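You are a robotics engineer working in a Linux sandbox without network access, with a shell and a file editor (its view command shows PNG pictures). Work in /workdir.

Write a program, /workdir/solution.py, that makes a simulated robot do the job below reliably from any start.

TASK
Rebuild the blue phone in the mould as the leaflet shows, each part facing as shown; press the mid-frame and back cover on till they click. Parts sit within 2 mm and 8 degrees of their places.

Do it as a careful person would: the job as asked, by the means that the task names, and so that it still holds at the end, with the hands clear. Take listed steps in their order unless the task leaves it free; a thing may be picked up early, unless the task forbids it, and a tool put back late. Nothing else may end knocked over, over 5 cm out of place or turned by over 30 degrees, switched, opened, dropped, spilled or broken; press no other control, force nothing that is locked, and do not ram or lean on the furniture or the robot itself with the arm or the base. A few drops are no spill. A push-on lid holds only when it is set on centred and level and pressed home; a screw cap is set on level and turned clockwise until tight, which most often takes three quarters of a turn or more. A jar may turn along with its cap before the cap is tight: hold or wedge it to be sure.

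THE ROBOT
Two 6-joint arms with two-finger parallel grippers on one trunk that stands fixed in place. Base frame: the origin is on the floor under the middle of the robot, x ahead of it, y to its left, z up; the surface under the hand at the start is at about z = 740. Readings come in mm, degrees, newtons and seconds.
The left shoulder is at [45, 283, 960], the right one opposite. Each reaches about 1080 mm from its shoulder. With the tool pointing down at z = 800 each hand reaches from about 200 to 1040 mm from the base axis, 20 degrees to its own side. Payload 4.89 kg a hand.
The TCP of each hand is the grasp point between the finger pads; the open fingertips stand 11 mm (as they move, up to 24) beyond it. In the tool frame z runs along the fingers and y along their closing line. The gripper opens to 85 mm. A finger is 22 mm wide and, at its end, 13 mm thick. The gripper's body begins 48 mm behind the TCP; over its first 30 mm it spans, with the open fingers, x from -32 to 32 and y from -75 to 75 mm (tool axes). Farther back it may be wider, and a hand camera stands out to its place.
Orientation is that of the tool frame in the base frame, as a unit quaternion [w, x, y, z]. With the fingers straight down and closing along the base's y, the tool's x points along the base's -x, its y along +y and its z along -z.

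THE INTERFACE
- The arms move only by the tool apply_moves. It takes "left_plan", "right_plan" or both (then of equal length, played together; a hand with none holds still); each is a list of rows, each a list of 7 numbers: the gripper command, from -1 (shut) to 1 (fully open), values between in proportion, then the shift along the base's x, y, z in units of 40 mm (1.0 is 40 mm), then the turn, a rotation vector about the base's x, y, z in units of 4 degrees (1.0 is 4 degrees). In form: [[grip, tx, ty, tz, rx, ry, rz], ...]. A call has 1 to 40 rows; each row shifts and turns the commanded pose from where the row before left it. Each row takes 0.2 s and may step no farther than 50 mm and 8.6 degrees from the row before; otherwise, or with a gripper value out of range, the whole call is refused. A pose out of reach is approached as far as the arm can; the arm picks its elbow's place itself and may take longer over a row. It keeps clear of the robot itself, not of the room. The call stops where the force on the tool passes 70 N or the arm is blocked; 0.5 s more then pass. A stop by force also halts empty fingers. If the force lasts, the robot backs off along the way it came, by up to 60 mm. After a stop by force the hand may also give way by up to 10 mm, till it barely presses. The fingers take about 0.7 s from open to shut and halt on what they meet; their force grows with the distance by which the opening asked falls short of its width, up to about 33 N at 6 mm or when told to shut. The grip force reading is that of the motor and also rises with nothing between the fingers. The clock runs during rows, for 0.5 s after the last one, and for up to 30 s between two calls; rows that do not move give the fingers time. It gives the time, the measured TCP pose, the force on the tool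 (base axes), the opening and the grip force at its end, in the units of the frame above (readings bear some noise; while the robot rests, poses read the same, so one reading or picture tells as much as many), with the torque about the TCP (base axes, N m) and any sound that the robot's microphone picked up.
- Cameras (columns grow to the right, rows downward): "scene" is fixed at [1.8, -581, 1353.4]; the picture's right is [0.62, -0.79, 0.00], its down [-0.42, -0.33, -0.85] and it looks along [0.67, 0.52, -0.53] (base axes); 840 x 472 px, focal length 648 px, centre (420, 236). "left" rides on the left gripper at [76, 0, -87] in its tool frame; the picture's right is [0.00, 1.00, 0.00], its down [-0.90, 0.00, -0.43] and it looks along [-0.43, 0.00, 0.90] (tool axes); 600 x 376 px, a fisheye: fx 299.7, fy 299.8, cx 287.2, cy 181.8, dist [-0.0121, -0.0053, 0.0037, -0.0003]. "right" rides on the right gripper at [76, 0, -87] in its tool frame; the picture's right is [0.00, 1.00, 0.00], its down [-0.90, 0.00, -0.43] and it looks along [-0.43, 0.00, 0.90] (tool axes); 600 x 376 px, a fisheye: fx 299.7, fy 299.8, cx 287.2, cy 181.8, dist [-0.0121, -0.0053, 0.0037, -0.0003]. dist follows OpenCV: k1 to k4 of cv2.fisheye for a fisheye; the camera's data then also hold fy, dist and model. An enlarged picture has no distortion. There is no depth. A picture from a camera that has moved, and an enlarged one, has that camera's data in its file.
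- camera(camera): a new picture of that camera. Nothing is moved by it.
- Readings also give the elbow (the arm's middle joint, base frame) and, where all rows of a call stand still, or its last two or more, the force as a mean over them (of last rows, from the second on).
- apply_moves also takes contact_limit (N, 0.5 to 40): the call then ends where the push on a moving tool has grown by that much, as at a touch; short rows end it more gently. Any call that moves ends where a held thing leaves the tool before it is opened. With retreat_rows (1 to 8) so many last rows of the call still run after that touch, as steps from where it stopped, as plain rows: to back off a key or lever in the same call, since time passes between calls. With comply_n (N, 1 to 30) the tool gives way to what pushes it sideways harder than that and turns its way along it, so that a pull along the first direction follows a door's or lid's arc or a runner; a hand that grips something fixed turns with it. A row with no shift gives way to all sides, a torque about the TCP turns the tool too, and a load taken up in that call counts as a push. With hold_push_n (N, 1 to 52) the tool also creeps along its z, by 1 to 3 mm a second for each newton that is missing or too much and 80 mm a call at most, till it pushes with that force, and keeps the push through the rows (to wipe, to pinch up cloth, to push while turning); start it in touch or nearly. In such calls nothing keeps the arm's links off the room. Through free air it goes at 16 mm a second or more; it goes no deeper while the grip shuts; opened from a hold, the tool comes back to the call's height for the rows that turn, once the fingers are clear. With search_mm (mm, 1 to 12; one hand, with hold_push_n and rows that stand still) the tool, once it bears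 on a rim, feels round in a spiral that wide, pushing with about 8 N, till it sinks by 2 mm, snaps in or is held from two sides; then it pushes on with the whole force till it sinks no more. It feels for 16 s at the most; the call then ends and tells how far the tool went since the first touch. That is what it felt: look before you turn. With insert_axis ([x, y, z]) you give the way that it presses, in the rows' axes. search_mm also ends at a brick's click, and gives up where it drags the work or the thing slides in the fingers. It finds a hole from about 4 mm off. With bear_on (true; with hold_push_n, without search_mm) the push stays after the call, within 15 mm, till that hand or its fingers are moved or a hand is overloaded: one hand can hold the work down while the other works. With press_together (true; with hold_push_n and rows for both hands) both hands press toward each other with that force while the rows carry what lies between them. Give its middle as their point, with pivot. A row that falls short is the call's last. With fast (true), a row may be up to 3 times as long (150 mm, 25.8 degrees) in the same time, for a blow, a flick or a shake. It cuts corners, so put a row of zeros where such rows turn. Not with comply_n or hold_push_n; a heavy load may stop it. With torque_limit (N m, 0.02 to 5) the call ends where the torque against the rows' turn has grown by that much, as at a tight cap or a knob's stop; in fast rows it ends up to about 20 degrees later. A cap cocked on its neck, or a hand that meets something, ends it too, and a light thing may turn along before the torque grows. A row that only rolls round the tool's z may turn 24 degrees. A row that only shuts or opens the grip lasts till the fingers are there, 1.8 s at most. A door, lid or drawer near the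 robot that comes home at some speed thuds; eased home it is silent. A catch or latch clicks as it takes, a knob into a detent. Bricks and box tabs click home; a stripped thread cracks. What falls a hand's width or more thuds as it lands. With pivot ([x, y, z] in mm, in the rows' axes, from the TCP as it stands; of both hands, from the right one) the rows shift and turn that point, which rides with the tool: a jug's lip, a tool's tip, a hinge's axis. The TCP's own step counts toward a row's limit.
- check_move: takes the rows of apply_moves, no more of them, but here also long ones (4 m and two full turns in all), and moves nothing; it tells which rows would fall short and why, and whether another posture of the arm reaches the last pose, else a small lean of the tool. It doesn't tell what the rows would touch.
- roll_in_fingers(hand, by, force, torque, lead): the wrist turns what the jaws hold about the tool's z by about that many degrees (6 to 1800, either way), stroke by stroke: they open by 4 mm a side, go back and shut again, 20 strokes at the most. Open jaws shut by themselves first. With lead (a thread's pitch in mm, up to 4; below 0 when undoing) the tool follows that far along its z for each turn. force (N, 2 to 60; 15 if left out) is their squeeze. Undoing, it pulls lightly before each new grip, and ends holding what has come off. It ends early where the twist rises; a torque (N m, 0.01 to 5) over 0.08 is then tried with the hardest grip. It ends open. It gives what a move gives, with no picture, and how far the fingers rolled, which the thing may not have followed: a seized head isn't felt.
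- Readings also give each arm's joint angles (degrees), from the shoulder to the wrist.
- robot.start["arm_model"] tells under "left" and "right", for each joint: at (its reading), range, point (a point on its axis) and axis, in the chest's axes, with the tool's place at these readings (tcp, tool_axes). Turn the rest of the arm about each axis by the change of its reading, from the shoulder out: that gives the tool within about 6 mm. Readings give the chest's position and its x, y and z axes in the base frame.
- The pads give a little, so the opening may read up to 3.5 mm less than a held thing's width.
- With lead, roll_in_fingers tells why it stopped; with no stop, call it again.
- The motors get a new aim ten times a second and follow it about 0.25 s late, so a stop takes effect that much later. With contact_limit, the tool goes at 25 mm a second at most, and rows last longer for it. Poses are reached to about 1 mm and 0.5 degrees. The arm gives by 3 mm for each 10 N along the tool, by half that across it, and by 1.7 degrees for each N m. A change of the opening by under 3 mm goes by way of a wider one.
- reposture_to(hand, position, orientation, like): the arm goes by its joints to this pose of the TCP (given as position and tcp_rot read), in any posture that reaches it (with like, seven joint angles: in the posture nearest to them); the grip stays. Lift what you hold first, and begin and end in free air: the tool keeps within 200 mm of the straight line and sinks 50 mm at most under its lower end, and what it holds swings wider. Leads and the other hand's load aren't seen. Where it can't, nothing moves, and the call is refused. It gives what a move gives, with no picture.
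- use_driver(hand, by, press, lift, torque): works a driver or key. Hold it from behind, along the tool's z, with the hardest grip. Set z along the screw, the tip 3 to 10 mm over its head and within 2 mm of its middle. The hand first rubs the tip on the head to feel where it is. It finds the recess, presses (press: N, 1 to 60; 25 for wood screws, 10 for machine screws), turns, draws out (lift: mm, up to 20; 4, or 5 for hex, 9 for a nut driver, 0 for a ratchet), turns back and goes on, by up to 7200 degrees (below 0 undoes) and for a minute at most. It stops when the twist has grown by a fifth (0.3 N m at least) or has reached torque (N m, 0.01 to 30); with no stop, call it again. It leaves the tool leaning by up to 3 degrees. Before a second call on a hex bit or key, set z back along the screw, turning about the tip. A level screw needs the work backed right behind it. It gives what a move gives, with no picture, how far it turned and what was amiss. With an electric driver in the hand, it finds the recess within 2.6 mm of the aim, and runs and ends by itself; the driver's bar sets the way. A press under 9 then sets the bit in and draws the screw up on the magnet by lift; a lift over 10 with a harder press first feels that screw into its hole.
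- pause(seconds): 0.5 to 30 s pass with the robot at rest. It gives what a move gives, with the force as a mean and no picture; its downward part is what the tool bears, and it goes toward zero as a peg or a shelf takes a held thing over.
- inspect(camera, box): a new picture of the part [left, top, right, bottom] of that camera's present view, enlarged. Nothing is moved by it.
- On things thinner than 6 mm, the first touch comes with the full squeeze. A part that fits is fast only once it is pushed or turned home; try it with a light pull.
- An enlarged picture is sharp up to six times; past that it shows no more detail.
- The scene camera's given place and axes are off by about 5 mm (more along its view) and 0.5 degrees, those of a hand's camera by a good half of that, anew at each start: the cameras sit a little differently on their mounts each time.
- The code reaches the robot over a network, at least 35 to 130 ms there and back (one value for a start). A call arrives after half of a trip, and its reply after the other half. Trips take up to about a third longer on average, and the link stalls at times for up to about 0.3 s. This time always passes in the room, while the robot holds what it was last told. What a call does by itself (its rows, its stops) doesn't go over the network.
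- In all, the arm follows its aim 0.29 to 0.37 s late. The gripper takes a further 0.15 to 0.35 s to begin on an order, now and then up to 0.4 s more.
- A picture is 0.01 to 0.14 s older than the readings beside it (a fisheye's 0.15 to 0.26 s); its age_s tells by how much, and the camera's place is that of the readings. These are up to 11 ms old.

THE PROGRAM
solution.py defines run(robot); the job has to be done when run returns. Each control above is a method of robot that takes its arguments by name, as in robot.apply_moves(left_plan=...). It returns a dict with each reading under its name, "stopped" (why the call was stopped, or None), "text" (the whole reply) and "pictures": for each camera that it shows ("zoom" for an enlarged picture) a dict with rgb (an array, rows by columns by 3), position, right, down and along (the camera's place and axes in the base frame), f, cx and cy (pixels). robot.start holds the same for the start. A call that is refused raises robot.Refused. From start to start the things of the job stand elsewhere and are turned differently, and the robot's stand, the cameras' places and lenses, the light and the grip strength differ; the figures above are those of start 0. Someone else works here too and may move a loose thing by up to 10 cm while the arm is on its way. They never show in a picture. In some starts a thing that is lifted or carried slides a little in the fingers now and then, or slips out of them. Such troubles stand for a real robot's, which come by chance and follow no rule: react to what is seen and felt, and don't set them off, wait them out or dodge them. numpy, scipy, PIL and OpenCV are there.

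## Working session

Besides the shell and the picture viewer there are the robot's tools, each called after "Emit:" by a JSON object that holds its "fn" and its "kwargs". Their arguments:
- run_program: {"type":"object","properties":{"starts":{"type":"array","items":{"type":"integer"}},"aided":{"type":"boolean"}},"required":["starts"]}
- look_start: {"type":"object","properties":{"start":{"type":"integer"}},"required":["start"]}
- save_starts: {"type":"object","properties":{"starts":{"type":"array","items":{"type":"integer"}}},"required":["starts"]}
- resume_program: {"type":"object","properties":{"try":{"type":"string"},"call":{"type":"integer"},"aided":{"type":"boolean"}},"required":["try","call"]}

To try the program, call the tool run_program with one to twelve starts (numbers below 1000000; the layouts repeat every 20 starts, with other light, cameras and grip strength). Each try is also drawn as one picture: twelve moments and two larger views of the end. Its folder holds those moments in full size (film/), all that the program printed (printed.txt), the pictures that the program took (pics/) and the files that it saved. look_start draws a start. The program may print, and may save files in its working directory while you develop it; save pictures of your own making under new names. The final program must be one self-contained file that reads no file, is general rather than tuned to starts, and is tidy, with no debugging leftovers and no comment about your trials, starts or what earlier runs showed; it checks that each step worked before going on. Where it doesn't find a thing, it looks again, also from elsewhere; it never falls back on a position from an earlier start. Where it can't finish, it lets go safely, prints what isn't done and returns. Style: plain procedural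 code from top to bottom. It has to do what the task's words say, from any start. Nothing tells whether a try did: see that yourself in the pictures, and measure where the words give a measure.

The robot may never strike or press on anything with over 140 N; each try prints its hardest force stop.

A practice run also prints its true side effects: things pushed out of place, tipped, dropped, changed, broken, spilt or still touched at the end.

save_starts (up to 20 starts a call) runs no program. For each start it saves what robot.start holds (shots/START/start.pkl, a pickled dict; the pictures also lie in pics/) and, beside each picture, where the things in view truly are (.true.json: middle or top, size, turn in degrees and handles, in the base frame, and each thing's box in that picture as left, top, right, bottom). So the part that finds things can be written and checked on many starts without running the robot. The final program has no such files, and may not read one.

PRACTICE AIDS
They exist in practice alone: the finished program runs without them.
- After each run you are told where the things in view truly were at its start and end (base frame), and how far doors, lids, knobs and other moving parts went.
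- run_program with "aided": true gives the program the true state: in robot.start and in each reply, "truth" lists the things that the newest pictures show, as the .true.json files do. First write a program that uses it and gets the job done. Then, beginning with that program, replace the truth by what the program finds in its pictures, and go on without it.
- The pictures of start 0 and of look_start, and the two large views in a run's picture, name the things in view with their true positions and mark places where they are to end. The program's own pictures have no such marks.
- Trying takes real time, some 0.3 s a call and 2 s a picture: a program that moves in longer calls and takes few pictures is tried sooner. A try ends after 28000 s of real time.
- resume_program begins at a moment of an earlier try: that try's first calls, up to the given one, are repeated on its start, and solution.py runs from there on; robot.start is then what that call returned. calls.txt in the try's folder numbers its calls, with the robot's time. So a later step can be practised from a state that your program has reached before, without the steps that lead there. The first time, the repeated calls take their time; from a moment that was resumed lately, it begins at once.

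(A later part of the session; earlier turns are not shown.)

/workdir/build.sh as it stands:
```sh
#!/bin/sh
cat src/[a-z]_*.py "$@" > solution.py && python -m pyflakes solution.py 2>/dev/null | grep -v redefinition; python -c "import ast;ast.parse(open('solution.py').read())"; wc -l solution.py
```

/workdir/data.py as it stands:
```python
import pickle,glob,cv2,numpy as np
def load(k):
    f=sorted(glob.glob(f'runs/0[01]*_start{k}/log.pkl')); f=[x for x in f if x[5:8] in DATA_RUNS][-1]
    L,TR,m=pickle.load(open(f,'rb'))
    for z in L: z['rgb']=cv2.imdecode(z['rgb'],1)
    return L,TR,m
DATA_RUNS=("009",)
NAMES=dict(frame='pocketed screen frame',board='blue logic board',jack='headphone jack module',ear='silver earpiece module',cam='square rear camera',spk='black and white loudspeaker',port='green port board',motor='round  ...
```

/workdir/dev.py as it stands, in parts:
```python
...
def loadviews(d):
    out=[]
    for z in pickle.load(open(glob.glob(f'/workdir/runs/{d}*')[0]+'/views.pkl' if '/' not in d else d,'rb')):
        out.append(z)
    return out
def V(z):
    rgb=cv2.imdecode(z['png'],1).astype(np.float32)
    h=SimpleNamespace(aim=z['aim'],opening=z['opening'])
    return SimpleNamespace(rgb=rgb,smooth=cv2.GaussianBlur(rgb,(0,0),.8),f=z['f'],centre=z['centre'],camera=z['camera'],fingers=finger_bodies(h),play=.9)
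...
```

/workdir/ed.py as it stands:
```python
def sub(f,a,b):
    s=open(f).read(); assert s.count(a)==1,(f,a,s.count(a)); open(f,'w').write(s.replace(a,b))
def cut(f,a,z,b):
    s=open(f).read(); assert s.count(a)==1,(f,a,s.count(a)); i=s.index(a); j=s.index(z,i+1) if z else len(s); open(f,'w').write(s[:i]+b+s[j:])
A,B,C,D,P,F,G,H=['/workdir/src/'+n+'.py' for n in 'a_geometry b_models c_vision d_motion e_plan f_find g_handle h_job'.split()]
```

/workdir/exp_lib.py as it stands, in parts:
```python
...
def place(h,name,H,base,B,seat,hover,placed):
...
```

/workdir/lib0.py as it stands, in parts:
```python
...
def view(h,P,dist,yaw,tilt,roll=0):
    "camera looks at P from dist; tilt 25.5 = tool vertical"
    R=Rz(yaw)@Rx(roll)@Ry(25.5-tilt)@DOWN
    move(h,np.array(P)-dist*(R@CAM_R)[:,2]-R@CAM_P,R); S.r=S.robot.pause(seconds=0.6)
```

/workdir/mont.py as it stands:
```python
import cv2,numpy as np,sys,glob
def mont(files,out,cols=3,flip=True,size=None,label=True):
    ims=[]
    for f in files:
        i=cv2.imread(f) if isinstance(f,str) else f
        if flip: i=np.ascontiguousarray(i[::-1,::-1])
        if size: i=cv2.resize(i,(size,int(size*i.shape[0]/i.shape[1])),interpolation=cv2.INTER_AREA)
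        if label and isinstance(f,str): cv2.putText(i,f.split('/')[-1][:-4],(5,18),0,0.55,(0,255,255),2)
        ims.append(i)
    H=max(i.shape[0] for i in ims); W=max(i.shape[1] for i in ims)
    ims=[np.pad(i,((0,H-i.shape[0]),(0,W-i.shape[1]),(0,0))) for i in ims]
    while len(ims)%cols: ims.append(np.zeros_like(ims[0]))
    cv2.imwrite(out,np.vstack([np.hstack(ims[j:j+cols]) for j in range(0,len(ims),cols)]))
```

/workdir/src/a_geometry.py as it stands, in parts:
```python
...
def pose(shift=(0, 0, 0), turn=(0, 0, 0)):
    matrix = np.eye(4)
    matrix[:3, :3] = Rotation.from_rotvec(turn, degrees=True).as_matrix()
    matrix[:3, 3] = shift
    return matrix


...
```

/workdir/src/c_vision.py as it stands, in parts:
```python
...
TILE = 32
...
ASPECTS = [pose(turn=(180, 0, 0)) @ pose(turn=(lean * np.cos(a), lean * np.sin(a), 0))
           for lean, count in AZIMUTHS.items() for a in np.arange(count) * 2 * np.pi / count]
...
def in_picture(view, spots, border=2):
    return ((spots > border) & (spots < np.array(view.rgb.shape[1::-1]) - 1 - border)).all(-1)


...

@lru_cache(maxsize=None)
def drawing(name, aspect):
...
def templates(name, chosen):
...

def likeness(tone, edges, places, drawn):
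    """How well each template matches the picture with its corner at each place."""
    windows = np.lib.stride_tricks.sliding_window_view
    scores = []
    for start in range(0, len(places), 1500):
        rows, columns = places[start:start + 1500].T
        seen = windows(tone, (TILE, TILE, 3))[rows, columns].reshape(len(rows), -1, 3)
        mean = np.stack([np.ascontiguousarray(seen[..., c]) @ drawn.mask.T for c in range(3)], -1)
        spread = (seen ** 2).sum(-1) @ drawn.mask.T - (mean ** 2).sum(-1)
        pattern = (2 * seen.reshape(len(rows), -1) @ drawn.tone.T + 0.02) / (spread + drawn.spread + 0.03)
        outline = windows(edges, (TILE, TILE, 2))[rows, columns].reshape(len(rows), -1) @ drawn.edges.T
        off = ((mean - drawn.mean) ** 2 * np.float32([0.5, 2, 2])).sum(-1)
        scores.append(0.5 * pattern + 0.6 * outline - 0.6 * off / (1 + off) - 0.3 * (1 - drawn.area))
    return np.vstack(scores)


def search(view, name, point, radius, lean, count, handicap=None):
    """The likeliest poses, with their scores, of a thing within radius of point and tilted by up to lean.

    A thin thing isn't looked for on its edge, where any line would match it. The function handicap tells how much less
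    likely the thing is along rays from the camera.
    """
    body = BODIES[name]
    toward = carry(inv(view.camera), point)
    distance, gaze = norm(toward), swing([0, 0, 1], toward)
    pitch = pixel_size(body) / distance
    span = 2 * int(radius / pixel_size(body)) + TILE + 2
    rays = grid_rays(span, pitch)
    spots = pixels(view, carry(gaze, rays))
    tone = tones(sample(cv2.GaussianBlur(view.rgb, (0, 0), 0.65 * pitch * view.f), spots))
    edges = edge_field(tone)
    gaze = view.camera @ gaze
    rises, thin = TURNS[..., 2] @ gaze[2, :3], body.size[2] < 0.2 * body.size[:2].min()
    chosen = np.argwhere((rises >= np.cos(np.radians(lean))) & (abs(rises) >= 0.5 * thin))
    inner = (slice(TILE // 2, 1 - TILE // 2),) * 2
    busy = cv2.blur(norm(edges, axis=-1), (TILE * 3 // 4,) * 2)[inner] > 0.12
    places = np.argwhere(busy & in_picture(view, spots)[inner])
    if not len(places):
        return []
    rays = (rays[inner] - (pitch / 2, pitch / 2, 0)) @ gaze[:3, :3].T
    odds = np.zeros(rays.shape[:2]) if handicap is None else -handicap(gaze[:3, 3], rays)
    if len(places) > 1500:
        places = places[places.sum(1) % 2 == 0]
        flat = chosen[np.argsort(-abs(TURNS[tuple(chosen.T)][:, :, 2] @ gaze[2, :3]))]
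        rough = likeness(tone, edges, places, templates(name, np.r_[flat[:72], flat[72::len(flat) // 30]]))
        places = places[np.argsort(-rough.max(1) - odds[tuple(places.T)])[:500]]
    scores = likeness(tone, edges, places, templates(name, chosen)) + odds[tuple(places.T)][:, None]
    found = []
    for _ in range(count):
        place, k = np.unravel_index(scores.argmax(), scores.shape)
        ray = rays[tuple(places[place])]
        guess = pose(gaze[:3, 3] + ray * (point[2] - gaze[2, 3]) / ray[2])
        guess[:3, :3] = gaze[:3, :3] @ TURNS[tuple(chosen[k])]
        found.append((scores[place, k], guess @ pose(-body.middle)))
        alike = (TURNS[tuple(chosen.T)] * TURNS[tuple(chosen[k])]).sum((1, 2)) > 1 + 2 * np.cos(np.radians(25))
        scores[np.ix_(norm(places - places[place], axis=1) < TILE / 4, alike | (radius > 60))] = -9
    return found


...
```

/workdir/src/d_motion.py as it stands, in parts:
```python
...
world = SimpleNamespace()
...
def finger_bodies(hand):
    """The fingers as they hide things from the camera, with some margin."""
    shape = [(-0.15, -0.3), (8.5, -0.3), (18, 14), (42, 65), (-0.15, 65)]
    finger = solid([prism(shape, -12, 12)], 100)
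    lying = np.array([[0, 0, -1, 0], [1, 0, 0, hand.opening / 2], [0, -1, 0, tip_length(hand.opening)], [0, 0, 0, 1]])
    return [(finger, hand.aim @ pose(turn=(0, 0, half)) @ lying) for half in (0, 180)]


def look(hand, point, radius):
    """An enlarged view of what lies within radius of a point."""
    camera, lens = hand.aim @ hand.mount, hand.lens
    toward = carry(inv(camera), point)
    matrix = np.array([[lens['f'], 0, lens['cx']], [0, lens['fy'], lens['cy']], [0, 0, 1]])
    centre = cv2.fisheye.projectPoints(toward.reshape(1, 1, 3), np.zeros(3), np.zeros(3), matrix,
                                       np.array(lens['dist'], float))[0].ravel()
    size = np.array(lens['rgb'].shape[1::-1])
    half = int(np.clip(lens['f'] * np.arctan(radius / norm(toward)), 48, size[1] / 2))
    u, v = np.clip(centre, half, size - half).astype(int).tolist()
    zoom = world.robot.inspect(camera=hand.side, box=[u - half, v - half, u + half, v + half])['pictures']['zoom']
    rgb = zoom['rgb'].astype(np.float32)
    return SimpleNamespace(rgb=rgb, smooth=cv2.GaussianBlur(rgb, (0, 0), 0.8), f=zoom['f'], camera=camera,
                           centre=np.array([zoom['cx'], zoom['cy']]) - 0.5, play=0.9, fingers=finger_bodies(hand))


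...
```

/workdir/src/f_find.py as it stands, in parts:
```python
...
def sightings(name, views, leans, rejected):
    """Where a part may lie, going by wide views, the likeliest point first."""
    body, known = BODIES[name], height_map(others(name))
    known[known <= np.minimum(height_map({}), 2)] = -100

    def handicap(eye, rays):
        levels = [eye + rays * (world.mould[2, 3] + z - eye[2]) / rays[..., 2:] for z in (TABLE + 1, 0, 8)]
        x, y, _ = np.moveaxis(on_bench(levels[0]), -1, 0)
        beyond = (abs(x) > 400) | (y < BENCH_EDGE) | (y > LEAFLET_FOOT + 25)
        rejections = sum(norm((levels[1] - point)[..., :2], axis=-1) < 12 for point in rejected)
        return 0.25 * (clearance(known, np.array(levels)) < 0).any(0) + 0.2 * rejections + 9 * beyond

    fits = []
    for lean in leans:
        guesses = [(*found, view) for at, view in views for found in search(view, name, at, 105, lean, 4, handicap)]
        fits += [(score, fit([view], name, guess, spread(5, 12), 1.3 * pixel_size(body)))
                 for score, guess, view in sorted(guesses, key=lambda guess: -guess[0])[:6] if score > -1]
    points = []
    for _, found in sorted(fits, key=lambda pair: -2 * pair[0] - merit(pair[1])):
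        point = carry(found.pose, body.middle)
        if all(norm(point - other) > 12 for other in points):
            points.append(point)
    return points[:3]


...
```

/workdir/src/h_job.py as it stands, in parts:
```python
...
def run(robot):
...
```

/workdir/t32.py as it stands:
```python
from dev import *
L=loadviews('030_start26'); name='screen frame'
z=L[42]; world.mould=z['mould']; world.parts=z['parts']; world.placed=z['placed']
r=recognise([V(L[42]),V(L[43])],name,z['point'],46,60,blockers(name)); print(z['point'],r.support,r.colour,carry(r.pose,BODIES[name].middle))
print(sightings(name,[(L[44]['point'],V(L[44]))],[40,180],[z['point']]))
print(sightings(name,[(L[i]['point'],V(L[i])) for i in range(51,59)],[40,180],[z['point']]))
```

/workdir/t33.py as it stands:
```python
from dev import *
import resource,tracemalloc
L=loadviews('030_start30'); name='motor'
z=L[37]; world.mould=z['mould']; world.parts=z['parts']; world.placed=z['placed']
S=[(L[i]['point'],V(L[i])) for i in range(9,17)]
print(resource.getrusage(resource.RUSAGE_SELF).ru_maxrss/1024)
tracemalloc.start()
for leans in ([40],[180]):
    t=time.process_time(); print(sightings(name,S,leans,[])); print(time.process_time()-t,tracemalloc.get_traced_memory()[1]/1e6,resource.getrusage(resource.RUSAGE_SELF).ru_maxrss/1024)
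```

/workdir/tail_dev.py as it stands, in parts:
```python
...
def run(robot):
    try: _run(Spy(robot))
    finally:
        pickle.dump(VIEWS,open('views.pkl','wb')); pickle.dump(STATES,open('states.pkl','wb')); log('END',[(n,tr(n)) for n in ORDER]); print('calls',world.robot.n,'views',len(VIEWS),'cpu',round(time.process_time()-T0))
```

```bash
cd /workdir && python - <<'E'
from ed import *
cut(C,"def likeness(","def search(",'''def likeness(tone, edges, places, drawn):
    """How well each template matches the picture with its corner at each place."""
    windows, (rows, columns) = np.lib.stride_tricks.sliding_window_view, places.T
    seen = windows(tone, (TILE, TILE, 3))[rows, columns].reshape(len(rows), -1, 3)
    mean = np.stack([np.ascontiguousarray(seen[..., c]) @ drawn.mask.T for c in range(3)], -1)
    spread = np.einsum('npc,npc->np', seen, seen) @ drawn.mask.T - (mean ** 2).sum(-1)
    pattern = (2 * seen.reshape(len(rows), -1) @ drawn.tone.T + 0.02) / (spread + drawn.spread + 0.03)
    outline = windows(edges, (TILE, TILE, 2))[rows, columns].reshape(len(rows), -1) @ drawn.edges.T
    off = ((mean - drawn.mean) ** 2 * np.float32([0.5, 2, 2])).sum(-1)
    return 0.5 * pattern + 0.6 * outline - 0.6 * off / (1 + off) - 0.3 * (1 - drawn.area)


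def batches(items, size):
    return np.array_split(items, len(items) // size + 1)


''')
sub(C,"""        rough = likeness(tone, edges, places, templates(name, np.r_[flat[:72], flat[72::len(flat) // 30]]))
        places = places[np.argsort(-rough.max(1) - odds[tuple(places.T)])[:500]]
    scores = likeness(tone, edges, places, templates(name, chosen)) + odds[tuple(places.T)][:, None]
""","""        few = templates(name, np.r_[flat[:72], flat[72::len(flat) // 30]])
        rough = np.hstack([likeness(tone, edges, some, few).max(1) for some in batches(places, 500)])
        places = places[np.argsort(-rough - odds[tuple(places.T)])[:500]]
    scores = np.hstack([likeness(tone, edges, places, templates(name, some)) for some in batches(chosen, 300)])
    scores += odds[tuple(places.T)][:, None]
""")
sub(C,"@lru_cache(maxsize=None)","@lru_cache(maxsize=2 * len(ASPECTS))")
sub('/workdir/tail_dev.py',"'cpu',round(time.process_time()-T0))","'cpu',round(time.process_time()-T0),'MB',__import__('resource').getrusage(0).ru_maxrss//1024)")
E
python t33.py; python - <<'E'
from dev import *
L=loadviews('030_start30'); print({V(z).rgb.shape for z in L})
E
grep -h -A1 "misplaced v [0-9]* camera" runs/033_start37/log.txt | cut -c1-170
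```

```text
176.3515625
[array([613.41, -99.93, 743.81])]
28.262495014000002 148.475891 355.09375
[array([590.56, -41.5 , 734.19]), array([ 673.15, -133.58,  747.17]), array([613.41, -99.93, 743.81])]
56.639328057 155.503131 380.9140625
{(600, 600, 3)}
[224]     misplaced v 85 camera s0.70 c0.71 [ 0.22  0.64  0.34  7.54 -1.44 -2.67] ([540.0, -118.0, 762.0], -90.0, 0)
[224]       dev misplaced camera side 1.00 h -0.59..1.23 [ 0.22  0.65  0.34  7.54 -1.44 -2.66]
--
[228]     misplaced v 87 camera s0.82 c0.67 [ 0.04 -0.   -0.08  0.51 -0.01 -0.21] ([540.0, -118.0, 762.0], -90.0, 0)
[228]       dev misplaced camera side 0.08 h -0.14..-0.03 [ 0.05  0.01 -0.08  0.51 -0.01 -0.2 ]
--
[249]     misplaced v 95 camera s0.69 c0.69 [ 0.25  0.64  0.34  7.46 -1.34 -2.84] ([540.0, -118.0, 762.0], -90.0, 0)
[249]       dev misplaced camera side 0.99 h -0.57..1.21 [ 0.22  0.61  0.34  7.46 -1.34 -2.84]
--
[253]     misplaced v 97 camera s0.82 c0.66 [ 0.09  0.02 -0.04  0.66 -0.04 -0.25] ([540.0, -118.0, 762.0], -90.0, 0)
[253]       dev misplaced camera side 0.11 h -0.12..0.03 [ 0.06 -0.01 -0.04  0.66 -0.04 -0.25]
--
[274]     misplaced v 105 camera s0.69 c0.70 [ 0.21  0.64  0.36  7.7  -1.51 -2.66] ([540.0, -118.0, 762.0], -90.0, 0)
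[274]       dev misplaced camera side 1.01 h -0.59..1.28 [ 0.23  0.67  0.36  7.7  -1.51 -2.66]
--
[278]     misplaced v 107 camera s0.82 c0.66 [ 0.04 -0.02 -0.03  0.59 -0.17 -0.27] ([540.0, -118.0, 762.0], -90.0, 0)
[278]       dev misplaced camera side 0.10 h -0.11..0.04 [ 0.06  0.01 -0.03  0.59 -0.17 -0.27]
--
[299]     misplaced v 115 camera s0.69 c0.69 [ 0.27  0.68  0.33  7.77 -1.47 -2.8 ] ([540.0, -118.0, 762.0], -90.0, 0)
[299]       dev misplaced camera side 1.02 h -0.62..1.25 [ 0.24  0.65  0.33  7.77 -1.47 -2.79]
--
[303]     misplaced v 117 camera s0.82 c0.67 [ 0.07  0.02 -0.03  0.66 -0.12 -0.25] ([540.0, -118.0, 762.0], -90.0, 0)
[303]       dev misplaced camera side 0.10 h -0.11..0.05 [ 0.05 -0.01 -0.03  0.66 -0.12 -0.24]
--
[332]     misplaced v 129 camera s0.68 c0.69 [ 0.23  0.63  0.37  7.8  -1.46 -2.67] ([540.0, -118.0, 762.0], -90.0, 0)
[332]       dev misplaced camera side 1.00 h -0.59..1.29 [ 0.24  0.64  0.37  7.8  -1.46 -2.67]
--
[336]     misplaced v 131 camera s0.81 c0.68 [ 0.04 -0.02 -0.02  0.69 -0.28 -0.23] ([540.0, -118.0, 762.0], -90.0, 0)
[336]       dev misplaced camera side 0.09 h -0.12..0.07 [ 0.05 -0.   -0.02  0.69 -0.28 -0.23]
--
[357]     misplaced v 139 camera s0.69 c0.69 [ 0.22  0.63  0.32  7.3  -1.36 -2.81] ([540.0, -118.0, 762.0], -90.0, 0)
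[357]       dev misplaced camera side 0.97 h -0.57..1.18 [ 0.22  0.61  0.32  7.3  -1.36 -2.76]
--
[380]     misplaced v 148 camera s0.68 c0.70 [ 0.16  0.47  0.29  6.25 -0.95 -2.98] ([540.0, -118.0, 762.0], -90.0, 0)
[380]       dev misplaced camera side 0.89 h -0.45..1.01 [ 0.16  0.51  0.29  6.25 -0.95 -2.98]
```

```bash
cd /workdir && python - <<'E'
from ed import *
cut(C,"    places = np.argwhere(busy & in_picture","    found = []","""    places = np.argwhere(busy & in_picture(view, spots)[inner])
    crowded = len(places) > 1500
    places = places[places.sum(1) % (1 + crowded) == 0]
    rays = (rays[inner][tuple(places.T)] - (pitch / 2, pitch / 2, 0)) @ gaze[:3, :3].T
    odds = np.zeros(len(rays)) if handicap is None else -handicap(gaze[:3, 3], rays)
    kept = np.flatnonzero(odds > -1)
    if not len(kept):
        return []
    if crowded:
        flat = chosen[np.argsort(-abs(rises[tuple(chosen.T)]))]
        few = templates(name, np.r_[flat[:72], flat[72::len(flat) // 30]])
        rough = np.hstack([likeness(tone, edges, places[some], few).max(1) for some in batches(kept, 500)])
        kept = kept[np.argsort(-rough - odds[kept])[:500]]
    places, rays = places[kept], rays[kept]
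    scores = np.hstack([likeness(tone, edges, places, templates(name, some)) for some in batches(chosen, 300)])
    scores += odds[kept, None]
""")
sub(C,"""        ray = rays[tuple(places[place])]
        guess = pose(gaze[:3, 3] + ray * (point[2] - gaze[2, 3]) / ray[2])""","""        guess = pose(gaze[:3, 3] + rays[place] * (point[2] - gaze[2, 3]) / rays[place, 2])""")
sub(C,"cv2.GaussianBlur(view.rgb, (0, 0), 0.65","cv2.GaussianBlur(np.float32(view.rgb), (0, 0), 0.65")
sub(D,"""    rgb = zoom['rgb'].astype(np.float32)
    return SimpleNamespace(rgb=rgb, smooth=cv2.GaussianBlur(rgb, (0, 0), 0.8), f=zoom['f'], camera=camera,
                           centre=np.array([zoom['cx'], zoom['cy']]) - 0.5, play=0.9, fingers=finger_bodies(hand))""",
"""    smooth, centre = cv2.GaussianBlur(np.float32(zoom['rgb']), (0, 0), 0.8), np.array([zoom['cx'], zoom['cy']]) - 0.5
    return SimpleNamespace(rgb=zoom['rgb'], smooth=smooth, f=zoom['f'], centre=centre, camera=camera, play=0.9,
                           fingers=finger_bodies(hand))""")
sub(F,"[:6] if score > -1]","[:6]]")
E
python t33.py; python t32.py; awk 'length>120{print FILENAME": "FNR}' src/*.py; python - <<'E'
import cProfile,pstats
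from dev import *
L=loadviews('030_start30'); name='motor'
z=L[37]; world.mould=z['mould']; world.parts=z['parts']; world.placed=z['placed']
S=[(L[i]['point'],V(L[i])) for i in range(9,17)]
cProfile.run("sightings(name,S,[180],[])","/tmp/p"); pstats.Stats('/tmp/p').sort_stats('tottime').print_stats(10)
E
```

```text
176.58984375
[array([613.41, -99.93, 743.81])]
21.509871958999998 54.391426 249.0078125
[array([590.56, -41.5 , 734.19]), array([ 673.15, -133.58,  747.17]), array([613.41, -99.93, 743.81])]
50.169474206 73.681611 271.55859375
[580.49 -82.49 746.58] 0.7205465219555767 0.7040498146995733 [633.02 -52.35 757.89]
[array([634.16, -49.34, 757.22]), array([639.49, -47.27, 746.01]), array([482.9 ,   5.31, 743.8 ])]
[array([633.09, -50.1 , 754.41]), array([425.74, 196.28, 747.25]), array([425.97, 259.04, 740.81])]
Mon Dec 21 14:51:16 2026    /tmp/p

         360461 function calls in 21.368 seconds

   Ordered by: internal time
   List reduced from 238 to 10 due to restriction <10>

   ncalls  tottime  percall  cumtime  percall filename:lineno(function)
      604    7.120    0.012   11.363    0.019 /workdir/src/c_vision.py:81(likeness)
     5471    3.554    0.001    3.554    0.001 {method 'reduce' of 'numpy.ufunc' objects}
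      946    2.034    0.002    2.034    0.002 {built-in method numpy._core._multiarray_umath.c_einsum}
    41136    1.821    0.000    1.821    0.000 {warpAffine}
      144    1.787    0.012    8.948    0.062 /workdir/src/c_vision.py:60(templates)
     1812    1.065    0.001    1.065    0.001 {built-in method numpy.ascontiguousarray}
      152    0.479    0.003    3.080    0.020 /workdir/src/c_vision.py:38(edge_field)
      164    0.430    0.003    0.603    0.004 /workdir/src/c_vision.py:31(tones)
```

```bash
cd /workdir && ./build.sh tail_dev.py
```

```text
1553 solution.py
```

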